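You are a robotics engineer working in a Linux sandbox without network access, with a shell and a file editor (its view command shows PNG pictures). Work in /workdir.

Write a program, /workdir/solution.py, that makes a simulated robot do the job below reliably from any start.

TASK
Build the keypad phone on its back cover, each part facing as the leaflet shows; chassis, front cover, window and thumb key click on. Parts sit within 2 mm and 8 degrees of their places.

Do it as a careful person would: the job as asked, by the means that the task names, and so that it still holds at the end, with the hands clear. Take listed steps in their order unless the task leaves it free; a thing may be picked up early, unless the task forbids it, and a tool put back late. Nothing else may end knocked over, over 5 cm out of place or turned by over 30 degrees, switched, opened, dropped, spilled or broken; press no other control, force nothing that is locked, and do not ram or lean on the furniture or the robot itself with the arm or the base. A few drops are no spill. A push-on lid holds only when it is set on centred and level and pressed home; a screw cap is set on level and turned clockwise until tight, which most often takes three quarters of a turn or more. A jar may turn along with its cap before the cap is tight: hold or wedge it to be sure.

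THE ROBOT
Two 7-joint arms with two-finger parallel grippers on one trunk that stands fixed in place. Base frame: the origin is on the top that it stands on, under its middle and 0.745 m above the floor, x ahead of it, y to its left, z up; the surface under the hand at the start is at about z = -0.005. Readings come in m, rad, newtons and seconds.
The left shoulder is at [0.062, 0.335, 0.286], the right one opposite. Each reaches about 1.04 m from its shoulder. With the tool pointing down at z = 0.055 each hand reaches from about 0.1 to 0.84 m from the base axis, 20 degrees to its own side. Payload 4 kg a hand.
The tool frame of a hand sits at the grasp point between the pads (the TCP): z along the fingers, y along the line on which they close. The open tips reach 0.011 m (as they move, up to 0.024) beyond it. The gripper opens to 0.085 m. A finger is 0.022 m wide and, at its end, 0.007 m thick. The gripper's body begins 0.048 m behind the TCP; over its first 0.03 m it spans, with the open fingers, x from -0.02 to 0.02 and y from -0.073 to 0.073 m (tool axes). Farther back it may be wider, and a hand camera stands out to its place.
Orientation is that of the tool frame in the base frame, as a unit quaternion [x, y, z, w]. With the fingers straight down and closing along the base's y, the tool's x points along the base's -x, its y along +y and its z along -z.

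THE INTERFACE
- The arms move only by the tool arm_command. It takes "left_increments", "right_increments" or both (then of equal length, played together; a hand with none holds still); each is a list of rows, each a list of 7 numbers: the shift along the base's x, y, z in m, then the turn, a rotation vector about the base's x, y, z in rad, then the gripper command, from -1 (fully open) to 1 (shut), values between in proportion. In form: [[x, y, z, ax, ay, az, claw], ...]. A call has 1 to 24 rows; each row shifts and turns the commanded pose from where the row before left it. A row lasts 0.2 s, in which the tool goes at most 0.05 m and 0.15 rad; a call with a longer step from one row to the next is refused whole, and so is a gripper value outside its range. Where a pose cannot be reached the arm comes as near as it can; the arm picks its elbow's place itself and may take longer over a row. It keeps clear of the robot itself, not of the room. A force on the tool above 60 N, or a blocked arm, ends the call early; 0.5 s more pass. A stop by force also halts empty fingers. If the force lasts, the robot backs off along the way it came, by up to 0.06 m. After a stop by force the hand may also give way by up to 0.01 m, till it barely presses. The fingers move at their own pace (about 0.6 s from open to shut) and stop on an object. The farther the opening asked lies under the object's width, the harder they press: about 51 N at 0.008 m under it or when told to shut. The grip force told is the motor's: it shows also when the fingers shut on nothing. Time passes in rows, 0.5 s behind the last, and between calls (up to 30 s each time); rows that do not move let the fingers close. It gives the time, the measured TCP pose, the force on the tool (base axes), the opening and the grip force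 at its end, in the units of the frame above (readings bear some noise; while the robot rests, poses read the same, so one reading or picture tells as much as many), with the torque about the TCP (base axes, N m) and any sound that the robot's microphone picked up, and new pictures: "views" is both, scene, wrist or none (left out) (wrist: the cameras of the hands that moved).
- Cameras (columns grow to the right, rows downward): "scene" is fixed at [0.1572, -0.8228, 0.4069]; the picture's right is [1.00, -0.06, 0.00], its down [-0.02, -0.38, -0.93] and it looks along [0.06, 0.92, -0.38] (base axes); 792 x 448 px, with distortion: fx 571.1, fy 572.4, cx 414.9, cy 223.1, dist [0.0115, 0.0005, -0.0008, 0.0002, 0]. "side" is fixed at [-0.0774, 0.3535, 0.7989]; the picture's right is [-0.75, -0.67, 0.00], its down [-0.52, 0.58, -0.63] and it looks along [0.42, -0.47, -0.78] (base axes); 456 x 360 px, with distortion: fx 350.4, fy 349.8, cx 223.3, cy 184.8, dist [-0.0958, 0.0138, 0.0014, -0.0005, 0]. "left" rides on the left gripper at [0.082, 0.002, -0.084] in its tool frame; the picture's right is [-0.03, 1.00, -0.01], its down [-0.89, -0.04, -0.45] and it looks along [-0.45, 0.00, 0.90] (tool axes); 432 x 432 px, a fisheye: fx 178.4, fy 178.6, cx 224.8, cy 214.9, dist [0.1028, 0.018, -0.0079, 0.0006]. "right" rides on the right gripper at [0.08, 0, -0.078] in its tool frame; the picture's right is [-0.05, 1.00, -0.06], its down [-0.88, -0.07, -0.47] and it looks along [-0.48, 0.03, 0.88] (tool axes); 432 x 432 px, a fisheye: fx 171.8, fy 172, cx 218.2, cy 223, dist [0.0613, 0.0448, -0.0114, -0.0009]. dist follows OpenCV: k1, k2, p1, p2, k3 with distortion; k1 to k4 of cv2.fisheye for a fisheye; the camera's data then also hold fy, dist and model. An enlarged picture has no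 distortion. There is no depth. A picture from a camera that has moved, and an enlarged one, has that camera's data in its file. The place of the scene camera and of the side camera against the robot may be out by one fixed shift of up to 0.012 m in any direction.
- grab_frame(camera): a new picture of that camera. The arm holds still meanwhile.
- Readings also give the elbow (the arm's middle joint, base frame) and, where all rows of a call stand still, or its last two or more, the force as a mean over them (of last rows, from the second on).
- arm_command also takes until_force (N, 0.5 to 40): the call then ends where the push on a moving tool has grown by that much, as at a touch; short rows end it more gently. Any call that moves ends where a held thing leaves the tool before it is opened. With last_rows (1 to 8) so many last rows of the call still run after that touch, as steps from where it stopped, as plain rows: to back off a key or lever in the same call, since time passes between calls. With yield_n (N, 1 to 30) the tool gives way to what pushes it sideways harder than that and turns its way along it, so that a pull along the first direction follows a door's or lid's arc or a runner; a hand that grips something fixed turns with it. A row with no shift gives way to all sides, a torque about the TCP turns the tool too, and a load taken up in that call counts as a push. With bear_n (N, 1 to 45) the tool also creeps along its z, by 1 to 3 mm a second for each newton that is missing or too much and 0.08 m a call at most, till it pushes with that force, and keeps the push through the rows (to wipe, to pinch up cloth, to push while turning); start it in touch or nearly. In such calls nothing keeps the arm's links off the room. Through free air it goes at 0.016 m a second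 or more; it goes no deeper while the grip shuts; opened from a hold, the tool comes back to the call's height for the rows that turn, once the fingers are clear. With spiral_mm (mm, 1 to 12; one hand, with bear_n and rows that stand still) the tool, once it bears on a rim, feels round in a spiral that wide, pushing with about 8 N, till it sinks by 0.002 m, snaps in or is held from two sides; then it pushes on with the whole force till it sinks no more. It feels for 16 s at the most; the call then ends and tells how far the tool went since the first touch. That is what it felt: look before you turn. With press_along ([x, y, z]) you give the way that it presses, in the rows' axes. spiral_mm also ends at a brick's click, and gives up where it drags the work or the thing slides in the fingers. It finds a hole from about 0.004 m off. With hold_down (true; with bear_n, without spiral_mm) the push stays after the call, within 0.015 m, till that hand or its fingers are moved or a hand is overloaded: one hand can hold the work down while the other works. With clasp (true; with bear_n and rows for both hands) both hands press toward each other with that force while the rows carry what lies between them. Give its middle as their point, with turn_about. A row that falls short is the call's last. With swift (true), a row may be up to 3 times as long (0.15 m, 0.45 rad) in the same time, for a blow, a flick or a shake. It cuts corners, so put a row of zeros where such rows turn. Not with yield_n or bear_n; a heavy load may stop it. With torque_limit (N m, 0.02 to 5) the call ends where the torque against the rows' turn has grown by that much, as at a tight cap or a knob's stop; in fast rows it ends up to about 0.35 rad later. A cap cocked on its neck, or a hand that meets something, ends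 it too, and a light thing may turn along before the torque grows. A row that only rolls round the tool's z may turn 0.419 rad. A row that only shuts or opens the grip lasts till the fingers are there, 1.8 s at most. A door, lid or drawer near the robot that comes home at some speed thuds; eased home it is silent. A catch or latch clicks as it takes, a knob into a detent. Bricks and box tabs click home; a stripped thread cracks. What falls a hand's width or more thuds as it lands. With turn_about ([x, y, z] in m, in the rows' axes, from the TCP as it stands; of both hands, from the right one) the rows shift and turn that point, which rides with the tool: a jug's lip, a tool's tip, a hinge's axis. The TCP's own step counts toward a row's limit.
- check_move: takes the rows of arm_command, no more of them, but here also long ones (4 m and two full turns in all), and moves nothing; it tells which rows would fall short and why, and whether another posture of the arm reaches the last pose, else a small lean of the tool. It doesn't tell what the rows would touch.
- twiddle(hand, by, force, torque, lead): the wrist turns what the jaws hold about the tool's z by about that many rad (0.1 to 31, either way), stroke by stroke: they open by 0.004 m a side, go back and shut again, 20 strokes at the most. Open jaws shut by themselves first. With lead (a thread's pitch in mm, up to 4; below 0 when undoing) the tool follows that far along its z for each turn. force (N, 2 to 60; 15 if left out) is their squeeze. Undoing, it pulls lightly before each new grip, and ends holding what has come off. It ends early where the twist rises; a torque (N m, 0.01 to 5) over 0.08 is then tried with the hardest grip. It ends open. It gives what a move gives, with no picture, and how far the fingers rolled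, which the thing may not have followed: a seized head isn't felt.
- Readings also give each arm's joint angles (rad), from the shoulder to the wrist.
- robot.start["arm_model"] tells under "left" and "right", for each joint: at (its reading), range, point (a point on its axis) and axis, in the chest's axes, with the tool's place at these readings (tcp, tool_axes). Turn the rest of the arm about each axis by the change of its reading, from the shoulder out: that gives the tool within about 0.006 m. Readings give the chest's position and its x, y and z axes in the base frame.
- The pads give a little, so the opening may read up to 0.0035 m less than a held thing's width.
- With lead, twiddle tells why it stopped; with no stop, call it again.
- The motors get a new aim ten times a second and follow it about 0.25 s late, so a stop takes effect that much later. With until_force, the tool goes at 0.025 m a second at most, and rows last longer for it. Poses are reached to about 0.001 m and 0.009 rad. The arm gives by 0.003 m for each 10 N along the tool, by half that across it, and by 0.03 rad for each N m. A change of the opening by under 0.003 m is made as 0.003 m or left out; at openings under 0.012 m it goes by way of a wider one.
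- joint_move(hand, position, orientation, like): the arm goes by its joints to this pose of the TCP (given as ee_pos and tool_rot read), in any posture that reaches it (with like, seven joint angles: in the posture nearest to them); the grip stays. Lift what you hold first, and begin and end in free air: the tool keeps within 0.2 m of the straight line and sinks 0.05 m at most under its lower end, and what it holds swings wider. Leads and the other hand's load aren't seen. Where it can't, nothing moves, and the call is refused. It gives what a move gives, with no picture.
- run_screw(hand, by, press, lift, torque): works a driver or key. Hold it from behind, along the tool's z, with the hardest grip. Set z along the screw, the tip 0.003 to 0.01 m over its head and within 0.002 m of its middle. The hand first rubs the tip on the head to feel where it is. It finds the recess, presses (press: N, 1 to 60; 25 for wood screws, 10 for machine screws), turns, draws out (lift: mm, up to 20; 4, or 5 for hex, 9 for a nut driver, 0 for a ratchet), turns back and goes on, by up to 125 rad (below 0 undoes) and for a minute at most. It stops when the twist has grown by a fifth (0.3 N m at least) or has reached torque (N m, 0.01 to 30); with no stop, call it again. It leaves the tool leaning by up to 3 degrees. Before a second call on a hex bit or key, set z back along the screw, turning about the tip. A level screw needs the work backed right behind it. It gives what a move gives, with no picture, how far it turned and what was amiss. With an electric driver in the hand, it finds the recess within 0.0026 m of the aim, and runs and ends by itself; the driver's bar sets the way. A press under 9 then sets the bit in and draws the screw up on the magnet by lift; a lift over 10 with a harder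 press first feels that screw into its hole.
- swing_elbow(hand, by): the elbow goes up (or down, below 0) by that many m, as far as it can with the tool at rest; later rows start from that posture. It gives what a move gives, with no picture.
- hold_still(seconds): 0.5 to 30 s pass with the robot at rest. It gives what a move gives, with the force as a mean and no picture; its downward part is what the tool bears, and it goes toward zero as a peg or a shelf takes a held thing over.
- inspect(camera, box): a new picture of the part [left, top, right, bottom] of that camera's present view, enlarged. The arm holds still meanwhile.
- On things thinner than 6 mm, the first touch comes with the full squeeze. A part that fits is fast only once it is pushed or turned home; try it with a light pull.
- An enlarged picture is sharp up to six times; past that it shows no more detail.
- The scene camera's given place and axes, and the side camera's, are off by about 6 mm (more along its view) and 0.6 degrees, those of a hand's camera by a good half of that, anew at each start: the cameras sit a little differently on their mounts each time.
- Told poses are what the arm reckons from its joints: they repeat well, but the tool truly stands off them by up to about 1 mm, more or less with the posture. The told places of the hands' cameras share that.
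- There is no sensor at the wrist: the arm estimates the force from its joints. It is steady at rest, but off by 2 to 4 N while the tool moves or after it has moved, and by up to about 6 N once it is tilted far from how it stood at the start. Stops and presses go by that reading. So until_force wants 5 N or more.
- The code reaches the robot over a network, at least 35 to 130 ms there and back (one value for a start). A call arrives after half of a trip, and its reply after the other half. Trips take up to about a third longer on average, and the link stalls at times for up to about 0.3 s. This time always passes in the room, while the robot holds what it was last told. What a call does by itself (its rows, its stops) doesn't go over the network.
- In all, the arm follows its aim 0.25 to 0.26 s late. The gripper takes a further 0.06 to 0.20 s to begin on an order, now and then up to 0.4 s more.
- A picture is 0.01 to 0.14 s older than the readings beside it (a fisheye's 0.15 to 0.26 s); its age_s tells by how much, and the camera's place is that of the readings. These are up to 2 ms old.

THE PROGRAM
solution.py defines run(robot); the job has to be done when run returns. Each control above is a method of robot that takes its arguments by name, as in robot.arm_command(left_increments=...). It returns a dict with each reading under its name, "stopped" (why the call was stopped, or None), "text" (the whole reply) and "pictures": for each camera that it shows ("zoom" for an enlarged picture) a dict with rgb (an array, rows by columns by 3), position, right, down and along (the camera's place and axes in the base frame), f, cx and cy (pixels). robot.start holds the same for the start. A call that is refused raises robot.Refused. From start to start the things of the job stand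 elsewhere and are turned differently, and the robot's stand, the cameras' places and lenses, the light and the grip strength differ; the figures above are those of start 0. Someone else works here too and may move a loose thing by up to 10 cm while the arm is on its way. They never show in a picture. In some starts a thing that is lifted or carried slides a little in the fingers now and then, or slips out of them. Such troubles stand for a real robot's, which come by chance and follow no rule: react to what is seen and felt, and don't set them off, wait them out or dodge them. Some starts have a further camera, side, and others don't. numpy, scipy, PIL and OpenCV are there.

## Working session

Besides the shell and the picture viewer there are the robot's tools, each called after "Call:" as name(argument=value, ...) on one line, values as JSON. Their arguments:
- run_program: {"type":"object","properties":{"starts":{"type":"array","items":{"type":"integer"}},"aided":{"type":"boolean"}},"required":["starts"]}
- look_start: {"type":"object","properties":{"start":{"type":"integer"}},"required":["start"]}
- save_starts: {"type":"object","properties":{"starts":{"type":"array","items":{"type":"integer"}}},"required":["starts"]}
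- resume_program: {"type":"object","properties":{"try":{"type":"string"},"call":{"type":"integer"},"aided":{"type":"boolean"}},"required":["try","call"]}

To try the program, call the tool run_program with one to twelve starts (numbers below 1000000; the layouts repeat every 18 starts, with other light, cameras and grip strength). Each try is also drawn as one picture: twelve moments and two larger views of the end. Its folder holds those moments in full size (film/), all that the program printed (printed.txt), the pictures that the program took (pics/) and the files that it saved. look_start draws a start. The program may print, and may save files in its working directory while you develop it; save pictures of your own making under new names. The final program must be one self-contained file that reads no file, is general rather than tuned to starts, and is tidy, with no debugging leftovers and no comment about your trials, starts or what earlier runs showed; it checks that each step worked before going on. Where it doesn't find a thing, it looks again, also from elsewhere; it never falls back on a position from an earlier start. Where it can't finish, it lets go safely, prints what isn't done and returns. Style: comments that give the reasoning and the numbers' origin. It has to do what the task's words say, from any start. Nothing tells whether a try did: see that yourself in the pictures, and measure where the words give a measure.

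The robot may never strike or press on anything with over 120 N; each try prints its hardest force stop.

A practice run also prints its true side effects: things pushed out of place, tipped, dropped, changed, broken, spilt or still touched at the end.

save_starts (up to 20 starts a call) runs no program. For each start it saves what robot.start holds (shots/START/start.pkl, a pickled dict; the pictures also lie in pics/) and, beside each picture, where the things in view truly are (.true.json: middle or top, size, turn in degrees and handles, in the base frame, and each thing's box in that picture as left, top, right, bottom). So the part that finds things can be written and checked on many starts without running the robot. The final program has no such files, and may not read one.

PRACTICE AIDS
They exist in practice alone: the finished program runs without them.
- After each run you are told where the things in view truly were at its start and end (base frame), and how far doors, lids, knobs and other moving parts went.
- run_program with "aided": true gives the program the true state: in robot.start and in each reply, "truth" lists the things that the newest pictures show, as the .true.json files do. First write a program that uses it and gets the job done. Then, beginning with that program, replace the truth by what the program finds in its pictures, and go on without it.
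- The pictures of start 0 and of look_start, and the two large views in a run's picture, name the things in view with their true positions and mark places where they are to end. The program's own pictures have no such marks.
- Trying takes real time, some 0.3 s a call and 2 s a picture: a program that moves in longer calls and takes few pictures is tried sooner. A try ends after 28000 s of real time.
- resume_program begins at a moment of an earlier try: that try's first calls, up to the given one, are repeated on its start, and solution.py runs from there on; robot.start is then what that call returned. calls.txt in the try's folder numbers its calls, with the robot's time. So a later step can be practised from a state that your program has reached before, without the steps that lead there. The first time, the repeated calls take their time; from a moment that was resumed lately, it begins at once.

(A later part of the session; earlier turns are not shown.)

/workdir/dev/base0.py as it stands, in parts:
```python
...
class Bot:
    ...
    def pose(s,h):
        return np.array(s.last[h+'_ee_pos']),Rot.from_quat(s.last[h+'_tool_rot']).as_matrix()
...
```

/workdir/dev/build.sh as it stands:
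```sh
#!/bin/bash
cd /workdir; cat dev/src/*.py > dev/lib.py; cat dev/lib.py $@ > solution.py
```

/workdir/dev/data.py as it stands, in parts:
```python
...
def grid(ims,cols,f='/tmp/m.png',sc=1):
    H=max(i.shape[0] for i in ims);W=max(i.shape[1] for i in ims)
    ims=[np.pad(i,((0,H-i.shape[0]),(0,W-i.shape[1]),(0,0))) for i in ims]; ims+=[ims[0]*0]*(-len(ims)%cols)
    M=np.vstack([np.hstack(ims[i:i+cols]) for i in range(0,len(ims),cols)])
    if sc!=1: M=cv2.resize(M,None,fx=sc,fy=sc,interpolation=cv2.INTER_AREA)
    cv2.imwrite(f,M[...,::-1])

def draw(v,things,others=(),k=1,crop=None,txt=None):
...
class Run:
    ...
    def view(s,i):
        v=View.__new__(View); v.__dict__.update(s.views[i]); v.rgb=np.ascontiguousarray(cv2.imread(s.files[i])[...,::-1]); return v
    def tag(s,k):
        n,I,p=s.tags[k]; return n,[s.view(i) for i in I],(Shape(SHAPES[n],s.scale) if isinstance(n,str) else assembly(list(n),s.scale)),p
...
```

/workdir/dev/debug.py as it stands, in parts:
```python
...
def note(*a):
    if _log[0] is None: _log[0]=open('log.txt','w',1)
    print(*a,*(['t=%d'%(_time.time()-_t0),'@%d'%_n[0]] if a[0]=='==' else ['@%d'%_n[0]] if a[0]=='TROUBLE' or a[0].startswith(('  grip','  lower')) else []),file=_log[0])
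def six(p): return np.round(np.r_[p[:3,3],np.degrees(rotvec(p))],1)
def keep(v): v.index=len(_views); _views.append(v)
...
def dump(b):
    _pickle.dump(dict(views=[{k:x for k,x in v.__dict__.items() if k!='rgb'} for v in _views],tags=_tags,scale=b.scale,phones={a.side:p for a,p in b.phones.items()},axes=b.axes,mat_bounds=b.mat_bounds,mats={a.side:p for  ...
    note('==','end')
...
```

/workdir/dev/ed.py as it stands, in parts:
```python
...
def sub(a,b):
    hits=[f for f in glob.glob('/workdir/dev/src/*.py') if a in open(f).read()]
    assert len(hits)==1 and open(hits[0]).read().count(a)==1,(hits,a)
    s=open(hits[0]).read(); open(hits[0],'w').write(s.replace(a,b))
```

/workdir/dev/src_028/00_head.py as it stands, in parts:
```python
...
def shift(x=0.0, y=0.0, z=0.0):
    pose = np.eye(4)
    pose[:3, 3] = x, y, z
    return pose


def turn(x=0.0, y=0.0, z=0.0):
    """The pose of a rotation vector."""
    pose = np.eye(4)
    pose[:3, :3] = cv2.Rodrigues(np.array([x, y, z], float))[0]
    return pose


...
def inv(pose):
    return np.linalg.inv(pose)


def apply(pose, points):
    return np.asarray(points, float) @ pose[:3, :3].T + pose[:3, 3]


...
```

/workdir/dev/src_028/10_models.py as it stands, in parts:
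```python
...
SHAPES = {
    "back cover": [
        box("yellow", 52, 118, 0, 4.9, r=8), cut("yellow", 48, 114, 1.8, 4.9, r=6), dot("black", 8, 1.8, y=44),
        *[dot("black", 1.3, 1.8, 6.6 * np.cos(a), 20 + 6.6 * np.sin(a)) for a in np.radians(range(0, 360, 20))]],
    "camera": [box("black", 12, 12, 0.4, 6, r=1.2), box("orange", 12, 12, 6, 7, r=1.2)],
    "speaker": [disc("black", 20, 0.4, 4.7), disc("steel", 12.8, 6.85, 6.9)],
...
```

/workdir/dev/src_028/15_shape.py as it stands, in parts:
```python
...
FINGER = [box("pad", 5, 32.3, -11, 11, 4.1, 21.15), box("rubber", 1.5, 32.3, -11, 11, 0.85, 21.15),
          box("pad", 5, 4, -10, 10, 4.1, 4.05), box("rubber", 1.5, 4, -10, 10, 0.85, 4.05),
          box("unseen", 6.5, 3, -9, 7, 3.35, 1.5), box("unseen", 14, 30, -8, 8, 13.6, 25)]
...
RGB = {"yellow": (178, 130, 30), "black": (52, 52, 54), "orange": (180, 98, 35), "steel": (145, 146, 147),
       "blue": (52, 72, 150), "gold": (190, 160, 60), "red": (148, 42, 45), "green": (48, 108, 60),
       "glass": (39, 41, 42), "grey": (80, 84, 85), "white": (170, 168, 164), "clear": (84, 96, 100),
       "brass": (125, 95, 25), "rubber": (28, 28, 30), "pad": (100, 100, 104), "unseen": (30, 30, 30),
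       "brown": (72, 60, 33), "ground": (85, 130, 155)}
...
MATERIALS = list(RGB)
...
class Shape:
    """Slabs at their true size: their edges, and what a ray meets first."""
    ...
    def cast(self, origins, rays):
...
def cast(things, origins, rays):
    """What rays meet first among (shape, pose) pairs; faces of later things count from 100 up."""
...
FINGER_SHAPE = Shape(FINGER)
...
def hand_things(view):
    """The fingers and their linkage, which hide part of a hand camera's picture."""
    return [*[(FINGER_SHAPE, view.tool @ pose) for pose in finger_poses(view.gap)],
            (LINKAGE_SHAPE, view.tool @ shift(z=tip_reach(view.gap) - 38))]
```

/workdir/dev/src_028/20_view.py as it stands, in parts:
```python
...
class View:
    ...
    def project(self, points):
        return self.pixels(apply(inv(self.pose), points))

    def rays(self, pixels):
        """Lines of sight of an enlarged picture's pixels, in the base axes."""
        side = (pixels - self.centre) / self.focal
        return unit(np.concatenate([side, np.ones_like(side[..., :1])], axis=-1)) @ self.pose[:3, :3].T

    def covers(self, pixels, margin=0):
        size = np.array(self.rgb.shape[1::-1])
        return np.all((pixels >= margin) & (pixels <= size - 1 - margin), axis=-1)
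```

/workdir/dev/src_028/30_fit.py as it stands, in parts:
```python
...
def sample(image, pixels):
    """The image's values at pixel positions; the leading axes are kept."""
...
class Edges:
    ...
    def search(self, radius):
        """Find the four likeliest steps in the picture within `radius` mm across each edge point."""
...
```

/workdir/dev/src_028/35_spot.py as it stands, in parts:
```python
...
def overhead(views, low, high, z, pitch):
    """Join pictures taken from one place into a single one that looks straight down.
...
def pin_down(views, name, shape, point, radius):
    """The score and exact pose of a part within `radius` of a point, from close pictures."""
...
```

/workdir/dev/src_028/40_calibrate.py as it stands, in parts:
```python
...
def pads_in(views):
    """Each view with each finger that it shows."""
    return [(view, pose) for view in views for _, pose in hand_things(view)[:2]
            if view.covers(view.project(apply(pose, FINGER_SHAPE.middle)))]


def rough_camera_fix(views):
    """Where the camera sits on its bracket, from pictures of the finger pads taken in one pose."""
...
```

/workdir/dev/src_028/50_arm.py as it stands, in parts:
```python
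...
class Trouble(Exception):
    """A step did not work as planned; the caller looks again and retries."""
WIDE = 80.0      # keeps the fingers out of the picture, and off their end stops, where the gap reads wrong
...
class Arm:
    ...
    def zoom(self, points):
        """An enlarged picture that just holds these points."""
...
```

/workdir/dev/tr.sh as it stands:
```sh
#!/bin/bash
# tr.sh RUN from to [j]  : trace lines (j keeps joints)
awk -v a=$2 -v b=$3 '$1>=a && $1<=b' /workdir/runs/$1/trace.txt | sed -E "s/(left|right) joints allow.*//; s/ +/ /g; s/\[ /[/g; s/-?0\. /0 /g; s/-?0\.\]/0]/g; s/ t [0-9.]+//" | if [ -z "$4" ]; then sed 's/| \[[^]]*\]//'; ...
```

```bash
cd /workdir; grep -n "window" runs/029_start40/log.txt | head -30; python3 dev/summ.py 029 | grep -v "window : look" | cut -c1-150
```

```text
8:  spot window 0.45 [ 272. -241.] 0.18 [  99. -299.] 0.18 [100. 300.]
159:== window t=638 @469
161: look window [ 272.08 -240.74    3.51] 0.22 [ 233.3 -257.4    3.2   -2.3   33.6 -171.8] #72
162: look window [ 233.32 -257.85    4.39] 0.21 [ 266.4 -240.4    6.7    0.    -0.    91.1] #73
163: look window [ 266.41 -240.42    7.94] 0.16 [ 241.4 -257.2   -5.2   -0.     0.    95.6] #74
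165:  spot window 0.14 [302. -78.] 0.12 [384. 159.] 0.10 [266.  82.]
167: look window [301.62 -78.23   3.51] 0.18 [ 304.9 -108.8    1.5    0.    -0.  -174.3] #75
168: look window [ 304.94 -108.76    2.77] 0.18 [ 295.7  -75.5   16.9   -0.    -0.  -174.3] #76
169: look window [295.67 -75.46  18.16] 0.18 [ 270.7 -114.2   16.6    0.    -0.    95.8] #77
170: look window [384.08 159.04   3.51] 0.14 [408.1 129.4  -8.8  -0.    0.   95.8] #78
171: look window [265.87  81.59   3.51] 0.13 [271.4  48.7   5.   -0.4   1.9  95.7] #79
173:  spot window 0.12 [382. 161.] 0.09 [276. -16.] 0.09 [340.  -9.]
175: look window [275.79 -15.62   3.51] 0.16 [276.1 -45.1   3.7  -0.   -0.   95.7] #80
176: look window [276.13 -45.11   4.94] 0.12 [ 252.9  -86.2    4.3    0.    -0.  -174.2] #81
177: look window [339.65  -9.23   3.51] 0.18 [299.3 -44.5   5.7   0.    0.    5.8] #82
178: look window [299.28 -44.49   6.96] 0.20 [267.4 -83.4  10.5 -17.9 -19.7 -82.9] #83
179: look window [267.34 -82.84  11.67] 0.17 [ 297.9 -112.5   14.2   -0.3    8.9 -173.8] #84
180: look window [329.81  94.1    3.51] 0.23 [354.7  54.3  20.4  -0.    0.   95.7] #85
181: look window [354.69  54.34  21.69] 0.12 [ 389.9   32.    25.4   13.6   -0.9 -175. ] #86
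182:TROUBLE window it is not to be seen @607
183:== window t=753 @607
184: look window [381.55 160.95   3.51] 0.24 [ 384.8  122.8    5.2   -0.     0.  -174.2] #87
185: look window [384.81 122.78   6.44] 0.21 [ 380.3  159.2   18.    -3.7   67.9 -161.3] #88
186: look window [380.4  158.3   18.83] 0.19 [ 375.5  116.4   32.9   -0.1    0.  -174.3] #89
188:  spot window 0.13 [266. -81.] 0.11 [381. 159.] 0.09 [340.  -8.]
190: look window [265.97 -80.64   3.51] 0.22 [ 298.2 -111.6   14.6    0.     0.    95.7] #90
191: look window [ 298.21 -111.56   15.81] 0.24 [266.3 -82.3  23.8  -0.    0.   96. ] #91
192: look window [266.33 -82.33  25.02] 0.12 [ 285.5  -76.6   30.5    1.1    0.8 -174.1] #92
193: look window [265.97 -80.64   3.51] 0.19 [ 298.1 -111.8   11.7   -0.     0.  -174.2] #93
194: look window [ 298.06 -111.85   12.95] 0.28 [266.  -80.2  22.9  14.4 -13.3  95. ] #94
### 029_start36
  chassis : there 0.03 [ 0.1 0.1 0 0. 0 -0.1] #23
  chassis : TROUBLE chassis it has been moved @185
  screen : no way x 1
  window : no way x 3
  snaps 4 == end t=796 @577
### 029_start37
  speaker : held 0.09 [ 0.1 0 0. 0 0 0 ] slid 0.48 2.5 [ 2.1 0 0 0 -5.1 0 ]
  speaker : TROUBLE speaker it has slid in the fingers @136
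  speaker : aside [299.69 10. 21.55] -0.05498428274551806 [ 0.86 0.66 -0.09 2.01 0.12 0.48 2.11]
  screen : lower [0.31 0.18 2.06] behind 4.9 [-2.6 -1.2 11.5] gap 38.9 @442
  thumb key : held 0.11 [0.1 0 0. 0 0. 0 ] slid 0.26 9.6 [ 7.6 0.1 3. 0 16.8 0 ]
  thumb key : TROUBLE thumb key it has slid in the fingers @561
  thumb key : aside [239.58 20. 21.68] 0.07406315305989927 [ 0.97 0.61 -0.1 2.15 0.16 0.39 1.93]
  snaps 4 == end t=807 @607
### 029_start40
  battery : look battery [392.41 164.34 3.51] 0.37 [388.5 164.4 6.7 0 0. -92.1] #14
  board : lower [0.5 0.7 1.58] behind 4.7 [-2. -2.2 11. ] gap 46.0 @334
  keypad : held 0.76 [-1.1 0 -0.3 0 -0.2 0 ] slid 0.79 0.4 [-1.6 0 0.2 0 -1.4 0 ]
  window : TROUBLE window it is not to be seen @607
  window : TROUBLE window it is not to be seen @759
  window : spot thumb key 0.09 [260. 19.] 0.09 [272. 20.] 0.09 [257. 44
  window : TROUBLE window it is not to be seen @905
  window : spot thumb key 0.08 [272. 20.] 0.08 [260. 19.] 0.08 [257. 44
  window : TROUBLE window it is not to be seen @1045
  window : spot thumb key 0.08 [256. 55.] 0.07 [258. 17.] 0.07 [270. 18
  window : TROUBLE window it is not to be seen @1191
  window : spot thumb key 0.08 [259. 17.] 0.07 [256. 55.] 0.07 [256. 42
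  window : TROUBLE window it is not to be seen @1313
  window : spot thumb key 0.08 [272. 20.] 0.08 [257. 44.] 0.07 [269. 55
  window : TROUBLE window it is not to be seen @1441
  window : TROUBLE window it is not to be seen @1575
  window : spot thumb key 0.08 [258. 53.] 0.07 [260. 18.] 0.07 [272. 20
  window : TROUBLE window it is not to be seen @1709
  window : spot thumb key 0.09 [272. 20.] 0.09 [260. 18.] 0.09 [257. 44
  window : TROUBLE window it is not to be seen @1861
  window : TROUBLE window it is not to be seen @1995
  window : spot thumb key 0.09 [272. 19.] 0.08 [260. 18.] 0.08 [257. 42
  window : TROUBLE window it is not to be seen @2135
  window : spot thumb key 0.09 [258. 53.] 0.08 [270. 55.] 0.08 [272. 29
  window : TROUBLE window it is not to be seen @2257
  window : TROUBLE window it is not to be seen @2409
  window : spot thumb key 0.08 [258. 53.] 0.07 [272. 20.] 0.07 [260. 27
  window : TROUBLE window it is not to be seen @2550
  window : TROUBLE window it is not to be seen @2684
  snaps 2 == end t=2889 @2684
### 029_start42
  board : lower [0.37 0.26 1.55] behind 4.6 [-0.7 -2.5 10.1] gap 46.7 @333
  board : off board 0.65 [-0.3 0 1.1 0.4 2.9 0.2] [0.44 2.63]
  board : press [ 0.41 0.66 -1.15] [-1.1 -1.6 10.3] False
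  snaps 4 == end t=744 @574
### 029_start44
  speaker : held 0.53 [ 1.1 0 0.4 0 -0.3 0 ] slid 0.44 1.9 [ 1.8 -0.1 -0.7 0 -11.8 0 ]
  snaps 4 == end t=767 @570
### 029_start45
  camera : lower [ 0.29 -0.74 2.61] behind 3.5 [-0.5 2.2 7.8] gap 12.1 @98
  earpiece : sides [np.float32(2.8287826), np.float32(3.8412232)]
  earpiece : grasp -0.8 turn room 4 hold [-9.38 0 20.01] yaw,lean [38.09 9.95]
  earpiece : aside [290.84 -33.73 23.32] -86.50103349931167 [ 1.19 1.35 -0.01 0.82 -2.85 -1.93 0.27]
  earpiece : no way x 3
  buzzer : look buzzer [ 405.41 -299.9 5.98] 0.20 [ 405.6 -299.4 -1. 11. -0.7 0 ] #3
  thumb key : look thumb key [404.95 81.71 5.98] 0.16 [403.9 81.7 4.9 0 0. 0 ] #84
  thumb key : look thumb key [ 402.88 -300.52 5.98] 0.42 [ 405.9 -301.1 2.1 0 0 0 ] 
  snaps 4 == end t=864 @659
### 029_start48
  camera : grasp 10.4 seat room 4 hold [ 8.58 0 26.83] yaw,lean [134.23 30.01]
  camera : held 0.11 [0 -0.1 0 0 0 0 ] slid 0.61 2.2 [ 3.6 -0.2 -2.1 0 2.6 0 ]
  camera : TROUBLE camera it has slid in the fingers @120
  camera : aside [231.35 -15.46 21.16] 104.10552105526634 [ 0.78 0.68 0.18 2.46 -1.9 0.62 -0.09]
  camera : lower [ 1.75 -2.34 2.74] behind 3.3 [-0.4 -0.5 6.3] gap 12.0 @126
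  camera : no way x 17
  battery : look battery [124.49 33.06 -1.13] 0.14 [118.4 37.3 0.7 4. 22.4 44.1] #18
  battery : off speaker 0.62 [-0.1 0.4 0.2 7.5 -0.2 0 ] [0.62 1.51]
  earpiece : off earpiece 0.69 [-2.2 -0.1 1.3 0.4 11.5 0 ] [2.28 2.71]
  earpiece : TROUBLE earpiece it is not in its seat @353
  board : lower [-0.06 0.5 1.37] behind 4.3 [-0.9 -4.2 9.6] gap 44.4 @452
  board : off board 0.62 [-0.3 -0.1 1. 0.1 2.8 0.5] [0.74 2.21]
  board : press [0.09 0.28 0.75] [ 1.5 -2.3 11. ] False
  board : off board 0.63 [-0.3 -0.1 1.2 0 3.1 0.5] [0.79 2.41]
  board : TROUBLE board it is not in its seat @474
  snaps 4 == end t=1029 @748
```

```bash
cd /workdir && cat dev/show.py dev/data.py; sed -n 1,16p runs/029_start40/log.txt; sed -n 159,166p runs/029_start40/log.txt; dev/py dev/show.py runs/029_start40 72 73 74
```

```text
from data import *
R=Run(sys.argv[1]); ims=[i for k in sys.argv[2:] for i in R.show(int(k))]; grid(ims,min(4,len(ims)))
import sys,glob,pickle; sys.path.insert(0,'/workdir/dev')
from lib import *
import lib
def load(l):
    D=pickle.load(open([f for f in sorted(glob.glob('/workdir/runs/*_start%d/data.pkl'%l))][0],'rb'))
    vs=[]
    for tag,side,d in D['views']:
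        v=View.__new__(View); v.__dict__.update(d); v.tag=tag; v.side=side; vs.append(v)
    D['views']=vs
    return D
def tpose(t):
    c=1000*np.array(t['centre']); c[2]=1000*t['foot_top_z'][0] if t['tilt']<2 else c[2]-500*t['size'][2]
    return shift(*c)@turn(z=np.radians(t['yaw']))
def grid(ims,cols,f='/tmp/m.png',sc=1):
    H=max(i.shape[0] for i in ims);W=max(i.shape[1] for i in ims)
    ims=[np.pad(i,((0,H-i.shape[0]),(0,W-i.shape[1]),(0,0))) for i in ims]; ims+=[ims[0]*0]*(-len(ims)%cols)
    M=np.vstack([np.hstack(ims[i:i+cols]) for i in range(0,len(ims),cols)])
    if sc!=1: M=cv2.resize(M,None,fx=sc,fy=sc,interpolation=cv2.INTER_AREA)
    cv2.imwrite(f,M[...,::-1])

def draw(v,things,others=(),k=1,crop=None,txt=None):
    im=cv2.resize(v.rgb,None,fx=k,fy=k,interpolation=cv2.INTER_CUBIC); allp=[]
    for sh,po in things:
        e=Edges(v,sh,po,[t for t in things if t[1] is not po]+list(others))
        for p,t in zip((e.pixels+.5)*k-.5,e.trust): cv2.circle(im,(int(round(p[0]*8)),int(round(p[1]*8))),5,(255,0,255) if t==1 else (0,255,0),-1,cv2.LINE_AA,3); allp.append(p)
    if crop and allp:
        allp=np.array(allp); c=(allp.min(0)+allp.max(0))/2; h=np.ptp(allp,axis=0).max()*.58+4
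        im=cv2.resize(cv2.getRectSubPix(im,(int(2*h),int(2*h)),tuple(c.tolist())),(crop,crop),interpolation=cv2.INTER_AREA)
    elif crop: im=cv2.resize(im,(crop,crop))
    if txt: cv2.putText(im,txt,(2,12),0,.42,(255,255,255))
    return im
def load5(i):
    d=pickle.load(open(glob.glob('/workdir/runs/005_start0/%03d_*.pkl'%i)[0],'rb')); x=np.load('/workdir/runs/005_start0/he.npy')
    v=View(d); v.pose=v.told@nudge(np.r_[x[:3]*1000,x[3:6]]); v.gap=d['gap']*1000
    v.tool=shift(*d['tcp']*1000); v.tool[:3,:3]=d['R']; v.truth=d['truth']; return v
def report(v):
    o='   %.1f '%v.gap
    for sh,p in hand_things(v)[:2]:
        if not v.covers(v.project(apply(p,sh.middle))): continue
        e=Edges(v,sh,p).search(.6); loc=inv(v.pose)@p; P=e.points
        for name,m,ax in(('strip',(P[:,2]>10.5)&(abs(P[:,0]-1.6)<.01),0),('out',(P[:,2]>9.5)&(P[:,0]>6.49),0),('heel',(P[:,2]>9.5)&(P[:,1]>37.2)&(P[:,0]>1.6),1)):
            J=e.travel(loc@shift(*1e-3*np.eye(3)[ax]))/1e-3
            o+=' %s %5.2f'%(name,np.median(e.offsets[m,0]/J[m])) if m.any() else ' %s  -   '%name
        o+=' |'
    print(o)
def loadrun(r):
    D=pickle.load(open(glob.glob('/workdir/runs/%s/data.pkl'%r)[0],'rb')); vs=[]
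    for tag,side,d in D['views']:
        v=View.__new__(View); v.__dict__.update(d); v.tag=tag; v.side=side; vs.append(v)
    D['views']=vs
    return D
def label(im,t):
    im=np.ascontiguousarray(im).copy(); cv2.putText(im,t,(2,14),0,.5,(0,0,0),3); cv2.putText(im,t,(2,14),0,.5,(255,255,255)); return im
def calibrated(l):
    D=load(l); K=pickle.load(open('/workdir/dev/calib.pkl','rb'))
    for v in D['views']: v.pose=v.told@K[l,v.side][0]
    D['cover']={s:K[l,s][1] for s in('left','right')}; D['scale']=(K[l,'left'][2]+K[l,'right'][2])/2
    return D
def maps(D,pitch=1.):
    out=[]
    for s in('left','right'):
        V=[v for v in D['views'] if v.tag=='tile' and v.side==s]
        out.append(overhead(V,(-50,-140 if s=='left' else -460),(540,460 if s=='left' else 140),D['cover'][s][2,3]+9,pitch))
    return out
lib.note=print; lib.six=six=lambda p: np.round(np.r_[p[:3,3],np.degrees(rotvec(p))],1); lib.tag=lambda *a:''
np.set_printoptions(precision=2,suppress=True,linewidth=200)
class Run:
    def __init__(s,r):
        s.dir=sorted(glob.glob('/workdir/runs/%s'%r))[-1]; s.__dict__.update(pickle.load(open(s.dir+'/meta.pkl','rb'))); s.files=sorted(glob.glob(s.dir+'/pics/*_zoom.png'),key=lambda f:int(f.split('/')[-1].split('_')[0]))
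    def view(s,i):
        v=View.__new__(View); v.__dict__.update(s.views[i]); v.rgb=np.ascontiguousarray(cv2.imread(s.files[i])[...,::-1]); return v
    def tag(s,k):
        n,I,p=s.tags[k]; return n,[s.view(i) for i in I],(Shape(SHAPES[n],s.scale) if isinstance(n,str) else assembly(list(n),s.scale)),p
    def show(s,k,crop=None):
        n,V,sh,p=s.tag(k); return [draw(v,[(sh,p)] if p is not None else [],k=2 if crop else 1,crop=crop,txt='#%d %s'%(k,n if isinstance(n,str) else n[-1])) for v in V]
ARM right
cover right [ 1.1  1.1 -1.7 -0.1 -0.4  0.4] [303.4  37.6  -0.3   0.2  -0.1 -84.2] 1.0456 [0.8  0.76 0.69 0.68 0.77 0.63 0.82 0.68] 0.5947136811085483 0.2584162461132203
mat [-109.62 -303.47  130.03  279.89]
  spot chassis 0.60 [241. 311.] 0.39 [205. 320.] 0.14 [289. 341.]
  spot front cover 0.44 [258. 176.] 0.24 [226. 172.] 0.10 [304. 181.]
  spot board 0.55 [287. -68.] 0.23 [238. -79.] 0.11 [340. -54.]
  spot battery 0.36 [392. 164.] 0.05 [290. 180.] 0.03 [ 492. -394.]
  spot window 0.45 [ 272. -241.] 0.18 [  99. -299.] 0.18 [100. 300.]
  spot keypad 0.27 [ 343. -155.]
  spot screen 0.54 [ 259. -156.] 0.15 [ 225. -166.] 0.13 [107. 296.]
  spot speaker 0.41 [353. 236.] 0.26 [377. 229.] 0.21 [ 370. -214.]
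  spot camera 0.70 [372. 293.] 0.28 [ 395. -120.] 0.18 [370. 142.]
  spot earpiece 0.38 [ 393. -122.] 0.21 [126. 421.] 0.20 [156. 491.]
  spot buzzer 0.51 [395. -56.] 0.27 [ 370. -213.] 0.14 [314. 156.]
  spot thumb key 0.47 [ 368. -214.] 0.43 [377. 229.] 0.36 [ 417. -170.]
ARM left
== window t=638 @469
ARM left
 look window [ 272.08 -240.74    3.51] 0.22 [ 233.3 -257.4    3.2   -2.3   33.6 -171.8] #72
 look window [ 233.32 -257.85    4.39] 0.21 [ 266.4 -240.4    6.7    0.    -0.    91.1] #73
 look window [ 266.41 -240.42    7.94] 0.16 [ 241.4 -257.2   -5.2   -0.     0.    95.6] #74
mat [-108.86 -300.92  129.63  279.55]
  spot window 0.14 [302. -78.] 0.12 [384. 159.] 0.10 [266.  82.]
  spot thumb key 0.15 [126. 410.] 0.08 [256.  19.] 0.08 [254.  43.]Traceback (most recent call last):
  File "/workdir/dev/show.py", line 2, in <module>
    R=Run(sys.argv[1]); ims=[i for k in sys.argv[2:] for i in R.show(int(k))]; grid(ims,min(4,len(ims)))
  File "/workdir/dev/data.py", line 69, in __init__
    s.dir=sorted(glob.glob('/workdir/runs/%s'%r))[-1]; s.__dict__.update(pickle.load(open(s.dir+'/meta.pkl','rb'))); s.files=sorted(glob.glob(s.dir+'/pics/*_zoom.png'),key=lambda f:int(f.split('/')[-1].split('_')[0]))
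          ~~~~~~~~~~~~~~~~~~~~~~~~~~~~~~~~~~~~~~~^^^^
IndexError: list index out of range
```

View /tmp/m.png

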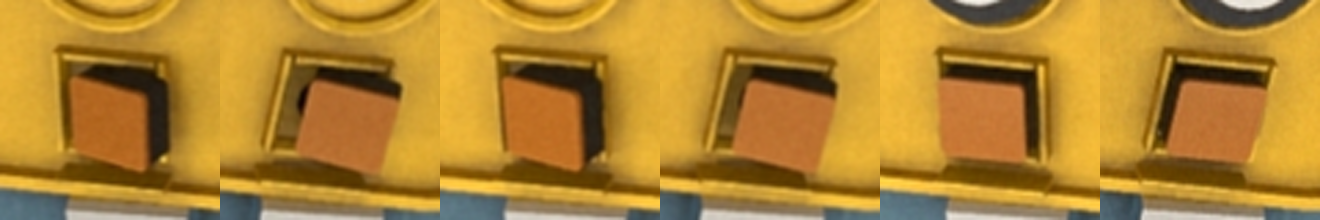

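```bash
cd /workdir && dev/py dev/show.py 029_start40 70 71 72 73; ls runs/029_start40/pics | wc -l; dev/tr.sh 029_start40 462 485
```

```text
2400
462 arm r 7 [2.3 3. 35. ] [0 0 0] 0.0 -> [299.8 38.3 63.8] [-1.2 -0.7 -0.8] 0.0 40.2  
463 arm r 1 [0 0 0.7] [0 0 0] 0.0 -> [299.8 38.3 63.8] [-1.2 -0.7 -0.9] 0.0 40.5  
465 arm r 7 [31. 61.6 27.5] [0.1 0.5 0 ] 80.0 -> [330.6 99. 91.9] [-0.9 -1. -0.3] 80.6 0.0  
468 arm r 9 [10.2 -109.3 0.1] [0 -0.3 -0.3] 80.0 -> [341.5 -9.6 91.7] [-3. 1.6 0.2] 80.6 0.1  
471 arm r 8 [0 0 288.3] [0 0 0] 80.0 -> [341.5 -9.5 379.6] [-2.5 -0.2 0.1] 80.6 0.1  
472 joi r 1 [0 0 0] [0 0 0] 42.5 -> [220.1 -387.9 499.5] [0.6 0.7 -1.1] 80.6 0.1  
473 joi l 1 [0 0 0] [0 0 0] 42.5 -> [300.1 59.6 370.2] [1.5 1.6 -1. ] 80.9 0.0  
475 arm l 17 [6.2 -234.7 -285. ] [0.1 -0.1 5.8] 80.0 -> [305.6 -175.4 84.3] [0.6 0.8 -1.1] 80.9 0.0  
478 arm l 9 [11.8 -109.1 0.9] [-0.1 0.2 0 ] 80.0 -> [317.9 -284.2 85. ] [1.8 0.5 -1.2] 80.9 0.0  
481 arm l 9 [-50.3 92. 1.1] [-0.1 -0.3 -0.1] 80.0 -> [267.3 -192.2 86.5] [1.5 1.2 -0.7] 80.9 0.0  
484 arm l 9 [11.3 -109.4 -0.4] [0 0.2 -0.1] 80.0 -> [278. -301.8 85.9] [1.4 1.3 -0.7] 80.9 0.1  
```

View /tmp/m.png

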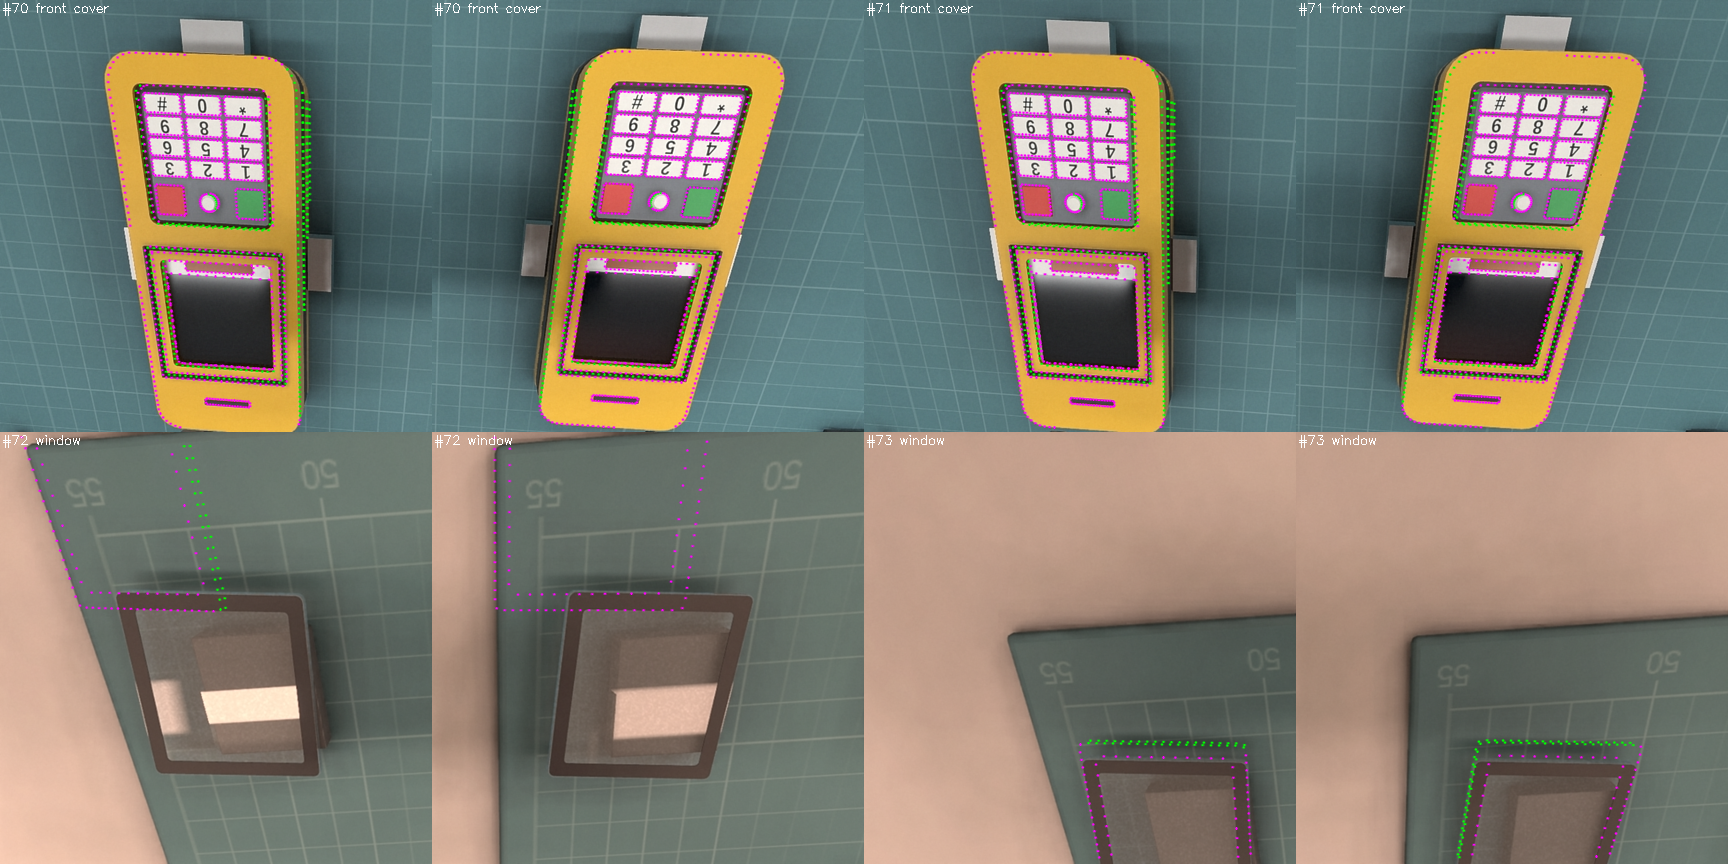

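```bash
cd /workdir && cat > dev/cast.py <<'E'
from data import *
def face_colours(v,sh,p,others=()):
    px=v.project(apply(p,sh.points)); px=np.stack(np.meshgrid(*np.linspace(px.min(0),px.max(0),50).T),-1).reshape(-1,2)
    h=cast([(sh,p),*others],v.pose[:3,3],v.rays(px)); c=sample(v.rgb,px); ok=v.covers(px)&(h.face>=0)&(h.face<99)&~h.upright
    return {MATERIALS[m]:np.median(c[ok&(h.material==m)],axis=0) for m in np.unique(h.material[ok])}
def side_of(R,i):
    # arm by mount
    v=R.views[i]; m=inv(v['tool'])@v['told']; return tuple(np.round(m[:3,3],1))
if __name__=='__main__':
  out={}
  for d in sorted(glob.glob('/workdir/runs/0*/meta.pkl')):
    r=d.split('/')[-2]
    if int(r[:3])<17: continue
    R=Run(r); st=int(r.split('start')[1])
    if len(R.files)<len(R.views) and len(R.files)<100: continue
    first={}
    for i in range(min(len(R.views),len(R.files))): first.setdefault(side_of(R,i),i)
    for k,(s,i) in enumerate(first.items()):
        rec=out.setdefault((st,k),{}); cs=[]
        for j in range(i,i+4):
            v=R.view(j)
            for _,p in pads_in([v]): cs.append(face_colours(v,FINGER_SHAPE,p)['pad'])
        rec['pad']=np.array(cs); rec['run']=r; rec['i']=i
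        for t,(n,I,p) in enumerate(R.tags):
            if p is None or max(I)>=len(R.files) or side_of(R,I[0])!=s or len(I)<2 or isinstance(n,str): continue
            n,V,sh,p=R.tag(t)
            for v in V:
                for m,c in face_colours(v,sh,p,hand_things(v)).items(): rec.setdefault((n[-1],m),[]).append(c)
  pickle.dump(out,open('/tmp/cast.pkl','wb'))
  for k,rec in sorted(out.items()):
    p=np.median(rec['pad'],0); f=lambda key:(np.median(rec[key],0).astype(int) if key in rec else '')
    print(k,p.astype(int),np.round(np.log(p/p[1])[[0,2]],2),'sd',np.round(np.log(rec['pad']/rec['pad'][:,1:2]).std(0)[[0,2]],2),'blk',f(('chassis','black')),'wh',f(('keypad','white')),f(('window','white')),'yel',f(('camera','yellow')),f(('window','yellow')))
E
dev/py dev/cast.py
```

```text
(4, 0) [92 90 87] [ 0.02 -0.04] sd [0. 0.] blk [57 56 56] wh [209 204 193]  yel  
(4, 1) [100  97  95] [ 0.03 -0.02] sd [0.   0.01] blk  wh  [221 216 206] yel [204 152  41] [220 164  39]
(9, 0) [ 98 109 107] [-0.11 -0.02] sd [0.01 0.01] blk  wh  [240 254 251] yel  [225 201  56]
(9, 1) [ 91 102  98] [-0.12 -0.04] sd [0. 0.] blk [63 72 71] wh [230 246 241]  yel [199 177  54] 
(12, 0) [97 93 84] [ 0.04 -0.11] sd [0.   0.01] blk [53 51 46] wh  [189 180 160] yel [188 137  29] [207 152  31]
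(12, 1) [105 100  90] [ 0.04 -0.1 ] sd [0.01 0.01] blk  wh [186 178 157]  yel  
(18, 0) [104 101  93] [ 0.03 -0.08] sd [0.   0.01] blk  wh   yel  
(18, 1) [86 79 69] [ 0.09 -0.13] sd [0.   0.01] blk [60 55 50] wh [204 190 165] [201 187 163] yel [197 137  25] [214 151  23]
(19, 0) [95 93 84] [ 0.02 -0.11] sd [0. 0.] blk [61 60 55] wh [207 205 179]  yel  
(19, 1) [87 92 87] [-0.06 -0.06] sd [0. 0.] blk  wh  [206 217 200] yel [172 141  48] [193 158  51]
(20, 0) [112 105 103] [ 0.06 -0.02] sd [0.   0.01] blk [70 65 66] wh [228 213 207]  yel  
(20, 1) [106 104 104] [0.02 0.  ] sd [0.   0.01] blk  wh  [222 216 213] yel [251 184  95] [250 189  91]
(21, 0) [91 87 88] [0.04 0.01] sd [0.   0.01] blk  wh   yel  
(21, 1) [89 84 86] [0.06 0.03] sd [0.01 0.01] blk [56 53 57] wh [224 223 226] [219 219 222] yel [184 122  41] [197 132  39]
(23, 0) [83 83 78] [ 0.01 -0.06] sd [0.01 0.01] blk [66 66 63] wh [212 212 196]  yel  
(23, 1) [82 83 81] [-0.02 -0.02] sd [0.01 0.  ] blk  wh  [222 228 216] yel [178 128  62] [203 145  64]
(24, 0) [ 99 101  95] [-0.02 -0.06] sd [0. 0.] blk [55 57 56] wh [194 198 188]  yel [187 147  41] 
(24, 1) [95 97 91] [-0.02 -0.06] sd [0.01 0.  ] blk  wh  [232 235 219] yel  [241 190  49]
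(25, 0) [ 99 106 105] [-0.07 -0.01] sd [0.   0.01] blk  wh  [194 209 203] yel  [205 183  71]
(25, 1) [91 89 83] [ 0.03 -0.06] sd [0.   0.01] blk [69 69 67] wh [198 196 183]  yel [197 160  63] 
(26, 0) [104  99  98] [ 0.04 -0.02] sd [0.01 0.  ] blk  wh   yel  
(26, 1) [95 92 94] [0.04 0.02] sd [0.01 0.01] blk [57 56 59] wh [220 213 211] [227 219 218] yel [199 151  26] [223 171  26]
(28, 0) [87 89 85] [-0.02 -0.05] sd [0.   0.01] blk  wh   yel  
(28, 1) [94 96 90] [-0.02 -0.06] sd [0.01 0.  ] blk [68 69 68] wh [221 222 207] [228 230 214] yel [ 93 108  68] [204 158  65]
(29, 0) [107 100  99] [ 0.07 -0.01] sd [0.01 0.01] blk  wh   yel  
(29, 1) [110  97  93] [ 0.13 -0.04] sd [0. 0.] blk [72 63 62] wh [249 221 209] [238 211 199] yel [137 120  60] [214 155  61]
(31, 0) [104  99  94] [ 0.05 -0.05] sd [0. 0.] blk [76 73 71] wh   yel [109 124  94] 
(31, 1) [90 88 84] [ 0.02 -0.05] sd [0. 0.] blk  wh [204 199 187] [208 202 190] yel [176 138  52] [189 149  53]
(32, 0) [95 93 93] [0.02 0.  ] sd [0. 0.] blk [63 62 63] wh [231 225 220]  yel  
(32, 1) [92 92 94] [0.   0.03] sd [0. 0.] blk  wh  [241 239 239] yel [199 149  68] [218 163  66]
(33, 0) [97 94 88] [ 0.03 -0.07] sd [0. 0.] blk [62 61 59] wh [199 193 177]  yel [210 161  51] 
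(33, 1) [90 90 86] [ 0.   -0.05] sd [0. 0.] blk  wh  [184 185 171] yel  [210 168  48]
(34, 0) [126 108 103] [ 0.15 -0.05] sd [0.01 0.  ] blk [80 69 68] wh [254 226 211]  yel  
(34, 1) [94 86 84] [ 0.09 -0.02] sd [0.   0.01] blk  wh  [203 185 177] yel [214 155  56] [225 163  54]
(35, 0) [80 78 78] [ 0.03 -0.01] sd [0.01 0.01] blk [59 57 59] wh [179 173 169]  yel  
(35, 1) [89 90 91] [-0.01  0.02] sd [0. 0.] blk  wh  [193 193 191] yel [196 137  62] [221 155  65]
(36, 0) [99 90 87] [ 0.1  -0.03] sd [0.   0.01] blk  wh   yel  
(36, 1) [103  95  95] [0.08 0.  ] sd [0.01 0.  ] blk [68 63 66] wh [230 216 213] [224 210 208] yel [200 135  63] [212 144  63]
(37, 0) [82 88 82] [-0.07 -0.06] sd [0.   0.01] blk [54 59 57] wh [187 200 184]  yel  
(37, 1) [85 93 89] [-0.09 -0.04] sd [0. 0.] blk  wh  [207 226 212] yel [173 134  49] [198 153  51]
(40, 0) [97 96 95] [ 0.01 -0.02] sd [0.01 0.  ] blk [63 63 64] wh [247 242 234]  yel  
(40, 1) [101  81  71] [ 0.22 -0.14] sd [0.01 0.01] blk  wh   yel [248 162  61] 
(42, 0) [85 85 83] [ 0.   -0.02] sd [0. 0.] blk [65 66 66] wh [190 190 183]  yel [177 127  61] 
(42, 1) [85 88 88] [-0.03  0.  ] sd [0.01 0.01] blk  wh  [213 218 214] yel  [217 160  75]
(44, 0) [110 105 103] [ 0.04 -0.02] sd [0. 0.] blk  wh   yel  
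(44, 1) [92 88 86] [ 0.05 -0.02] sd [0.   0.01] blk [63 61 61] wh [202 193 184] [197 189 181] yel [210 149  58] [208 148  51]
(45, 0) [87 90 83] [-0.03 -0.08] sd [0.01 0.  ] blk  wh  [199 206 189] yel  [176 153  65]
(45, 1) [84 85 78] [-0.02 -0.09] sd [0.01 0.  ] blk [60 61 58] wh [196 201 182]  yel [162 138  60] 
(48, 0) [120 124 123] [-0.03 -0.01] sd [0.01 0.01] blk [56 59 60] wh  [221 225 219] yel [181 145  63] [191 155  66]
(48, 1) [118 119 115] [-0.01 -0.03] sd [0.01 0.  ] blk  wh [198 198 188]  yel  
```

```bash
cd /workdir; grep -n "white\b\|tint\|balance" dev/src/20_view.py dev/src/40_calibrate.py dev/src/50_arm.py; diff -r dev/src dev/src_028 && echo same; cat dev/ed.py; cat dev/pin_test.py; cat dev/scores.py
```

```text
same
import glob
def sub(a,b):
    hits=[f for f in glob.glob('/workdir/dev/src/*.py') if a in open(f).read()]
    assert len(hits)==1 and open(hits[0]).read().count(a)==1,(hits,a)
    s=open(hits[0]).read(); open(hits[0],'w').write(s.replace(a,b))
from data import *
import time
from multiprocessing import Pool
def one(l):
    D=calibrated(l); R={}; ims=[]
    for n in sys.argv[1:] or list(PARTS)[1:]:
        V=[v for v in D['views'] if v.tag==n][-2:]; t=D['truth'][n]; sh=Shape(SHAPES[n],D['scale'])
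        if len(V)<2: R[n]=(0,0); continue
        c=1000*np.array(t['centre']); t0=time.time()
        s,p=pin_down(V,n,sh,np.r_[c[:2]+(2,-2),D['cover']['left'][2,3]+6],sh.radius+20); R[n]=s,(p[2,3]-D['cover'][V[0].side][2,3])/D['scale']
        e=apply(p,sh.middle)-c; dy=wrap(np.degrees(heading(p))-t['yaw'],PARTS[n].period or 1e-3); dt=np.degrees(tilt(p))-t['tilt']
        if np.abs(e[:2]).max()>2 or abs(dy)>2 or abs(dt)>1.5:
            print(l,n,'%.2f'%s,np.round(e,1),'dyaw %.1f tilt %d %+.1f  %.1fs'%(dy,t['tilt'],dt,time.time()-t0)); ims.append(draw(V[0],[(sh,p)],k=2,crop=300,txt='%d %s'%(l,n)))
    return R,ims
cv2.setNumThreads(1)
with Pool(2) as P: out=P.map(one,range(18))
for n in out[0][0]: print('%-12s'%n,'min %.2f'%min(o[0][n][0] or 1 for o in out),' '.join('%4.1f'%(o[0][n][1]) for o in out))
ims=[i for o in out for i in o[1]][:24]; ims and grid(ims,6)
import glob,re,collections,sys
S=collections.defaultdict(list); T=collections.defaultdict(list)
for f in sorted(glob.glob('/workdir/runs/0*/log.txt')):
    if int(f.split('/')[3][:3])<int(sys.argv[1]): continue
    last=None
    for l in open(f):
        m=re.match(r' look ([a-z ]+) \[.*?\] (\d\.\d\d)',l)
        if m: last=(m[1],float(m[2]))
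        m=re.match(r'  there ([\d.]+)',l)
        if m: th=float(m[1])
        if l.startswith('  lower') and last: S[last[0]].append(last[1]); T[last[0]].append(th); last=None
for k,v in S.items(): print(k,len(v),sorted(v)[:6],'med',sorted(v)[len(v)//2],'there',sorted(T[k])[:4])
```

```bash
cd /workdir && cat > dev/_e.py <<'E'
from ed import sub
sub('''class View:
''','''def balanced(rgb, gains):
    """A picture with each colour scaled by its gain; clipped highlights stay white."""
    curves = [np.interp(np.arange(256), (0, 180, 255), (0, 180 * gain, 255)) for gain in gains]
    return cv2.LUT(rgb, np.round(np.dstack(curves)).astype(np.uint8))


class View:
''')
sub('''        if arm:
            self.pose = self.told @ arm.camera_fix
''','''        if arm:
            self.rgb = balanced(self.rgb, arm.gains)
            self.pose = self.told @ arm.camera_fix
''')
sub('''def calibrate(finger_views''','''def white_balance(views):
    """Gains that take out the colour cast of camera and lamp, judged by the grey sides of the pads."""
    strip = [(FINGER[0].x, y, FINGER[0].z1) for y in np.arange(8, 35, 0.5)]
    grey = np.median([sample(view.rgb, view.project(apply(pose, strip))) for view, pose in pads_in(views)], axis=(0, 1))
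    gains = RGB["pad"] / np.maximum(grey, 1)
    return np.clip(gains / gains.mean(), 0.7, 1.4)


def calibrate(finger_views''')
sub('"pad": (100, 100, 104)','"pad": (98, 96, 93)')
sub('''        self.camera_fix = np.eye(4)
        self.finger_views = []
''','''        self.camera_fix, self.gains = np.eye(4), np.ones(3)
        self.finger_views = []
''')
sub('''they tell where the camera sits on the hand."""
        for opening in (30, WIDE):
''','''they tell where the camera sits on the hand and how it tints."""
        views = []
        for opening in (30, WIDE):
''')
sub('''                self.finger_views.append(self.zoom(apply(self.pose, ends)))
        self.camera_fix = rough_camera_fix(self.finger_views)
''','''                views.append(self.zoom(apply(self.pose, ends)))
        self.camera_fix = rough_camera_fix(views)
        self.gains, self.finger_views = white_balance(views), views
        note("gains", self.side, self.gains)  #DEV
''')
sub("keep(view)  #DEV","keep(view); view.gains = self.gains  #DEV")
sub("# Each arm misjudges its place by up to 1 mm and each camera has its own colour cast.","# Each arm misjudges its place by up to 1 mm and each camera has its own brightness.")
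sub('''def pin_down(views, name, shape, point, radius):
    """The score and exact pose of a part within `radius` of a point, from close pictures."""
    leeway = [2, 2, 2, 0.1, 0.1, 0.08]
    guesses = []
''','''def pin_down(views, name, shape, guess, radius):
    """The score and exact pose of a part within `radius` of a guess, from close pictures."""
    leeway = [2, 2, 2, 0.1, 0.1, 0.08]
    point, guesses = apply(guess, shape.middle), [guess]
''')
sub('''            score, pose = pin_down(views, name, shape, point, shape.radius + 25)
''','''            guess = shift(*point - apply(guess, shape.middle)) @ guess
            score, pose = pin_down(views, name, shape, guess, shape.radius + 25)
''')
sub('''        raise Trouble("it is not to be seen")
''','''        self.refusals[self.arm] += 1      # the other arm's camera may do better
        raise Trouble("it is not to be seen")
''')
sub("# by arm: how often it found no way to the present part","# by arm: how often it could not reach or find the present part")
E
dev/py dev/_e.py && dev/build.sh dev/debug.py
sed -i "s|v.rgb=np.ascontiguousarray(cv2.imread(s.files\[i\])\[...,::-1\]); return v|v.rgb=balanced(np.ascontiguousarray(cv2.imread(s.files[i])[...,::-1]),getattr(v,'gains',(1,1,1))); return v|" dev/data.py
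sed -i "s|pin_down(V,n,sh,np.r_\[c\[:2\]+(2,-2),D\['cover'\]\['left'\]\[2,3\]+6\],|pin_down(V,n,sh,shift(*c[:2]+(2,-2),D['cover']['left'][2,3]+3)@turn(z=.7),|" dev/pin_test.py
cat > dev/t40.py <<'E'
from data import *
from cast import side_of
R=Run('029_start40'); first={}
for i in range(100): first.setdefault(side_of(R,i),i)
i=list(first.values())[1]; g=white_balance([R.view(j) for j in range(i,i+4)]); print(g)
n,V,sh,p=R.tag(72); guess=shift(272,-240.7,2)@turn(z=-1.55)
print('raw+guess',[ (s,six(p)) for s,p in [pin_down(V,n,sh,guess,sh.radius+25)]])
for v in V: v.rgb=balanced(v.rgb,g)
s,p=pin_down(V,n,sh,guess@turn(z=.7),sh.radius+25); print('bal',s,six(p))
k=max(R.tags[74][1])+1; T=[R.view(j) for j in range(k,k+18)]
for v in T: v.rgb=balanced(v.rgb,g)
M=[overhead(vs,(-60,145*sg-345),(570,145*sg+345),9,1.) for sg,vs in((1,T[:9]),(-1,T[9:]))]
for name in('window','thumb key'):
  for m in M: print(name,[(round(s,2),np.round(q[:2,3])) for s,q in sorted(search(m,name,Shape(SHAPES[name],R.scale),4 if name=='window' else 14),key=lambda a:-a[0])[:3]])
grid([draw(V[0],[(sh,p)])]+[m.rgb for m in M],3,sc=.8)
E
dev/py dev/t40.py
```

```text
[0.84 1.03 1.13]
raw+guess [(0.36635260326301244, array([ 271.4, -240.1,    6.5,   -0. ,    0. ,  -89.1]))]
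bal 0.6730699123235735 [ 271.4 -240.1    6.5    0.     0.    90.9]
window [(np.float32(0.18), array([100., 298.])), (np.float32(0.16), array([101., 357.])), (np.float32(0.13), array([564., 202.]))]
window [(np.float32(0.47), array([ 271., -240.])), (np.float32(0.17), array([  99., -356.])), (np.float32(0.16), array([568., 140.]))]
thumb key [(np.float32(0.37), array([ 569., -163.])), (np.float32(0.37), array([375., 228.])), (np.float32(0.35), array([476., 143.]))]
thumb key [(np.float32(0.4), array([ 569., -106.])), (np.float32(0.39), array([ 367., -212.])), (np.float32(0.34), array([303.,   4.]))]
```

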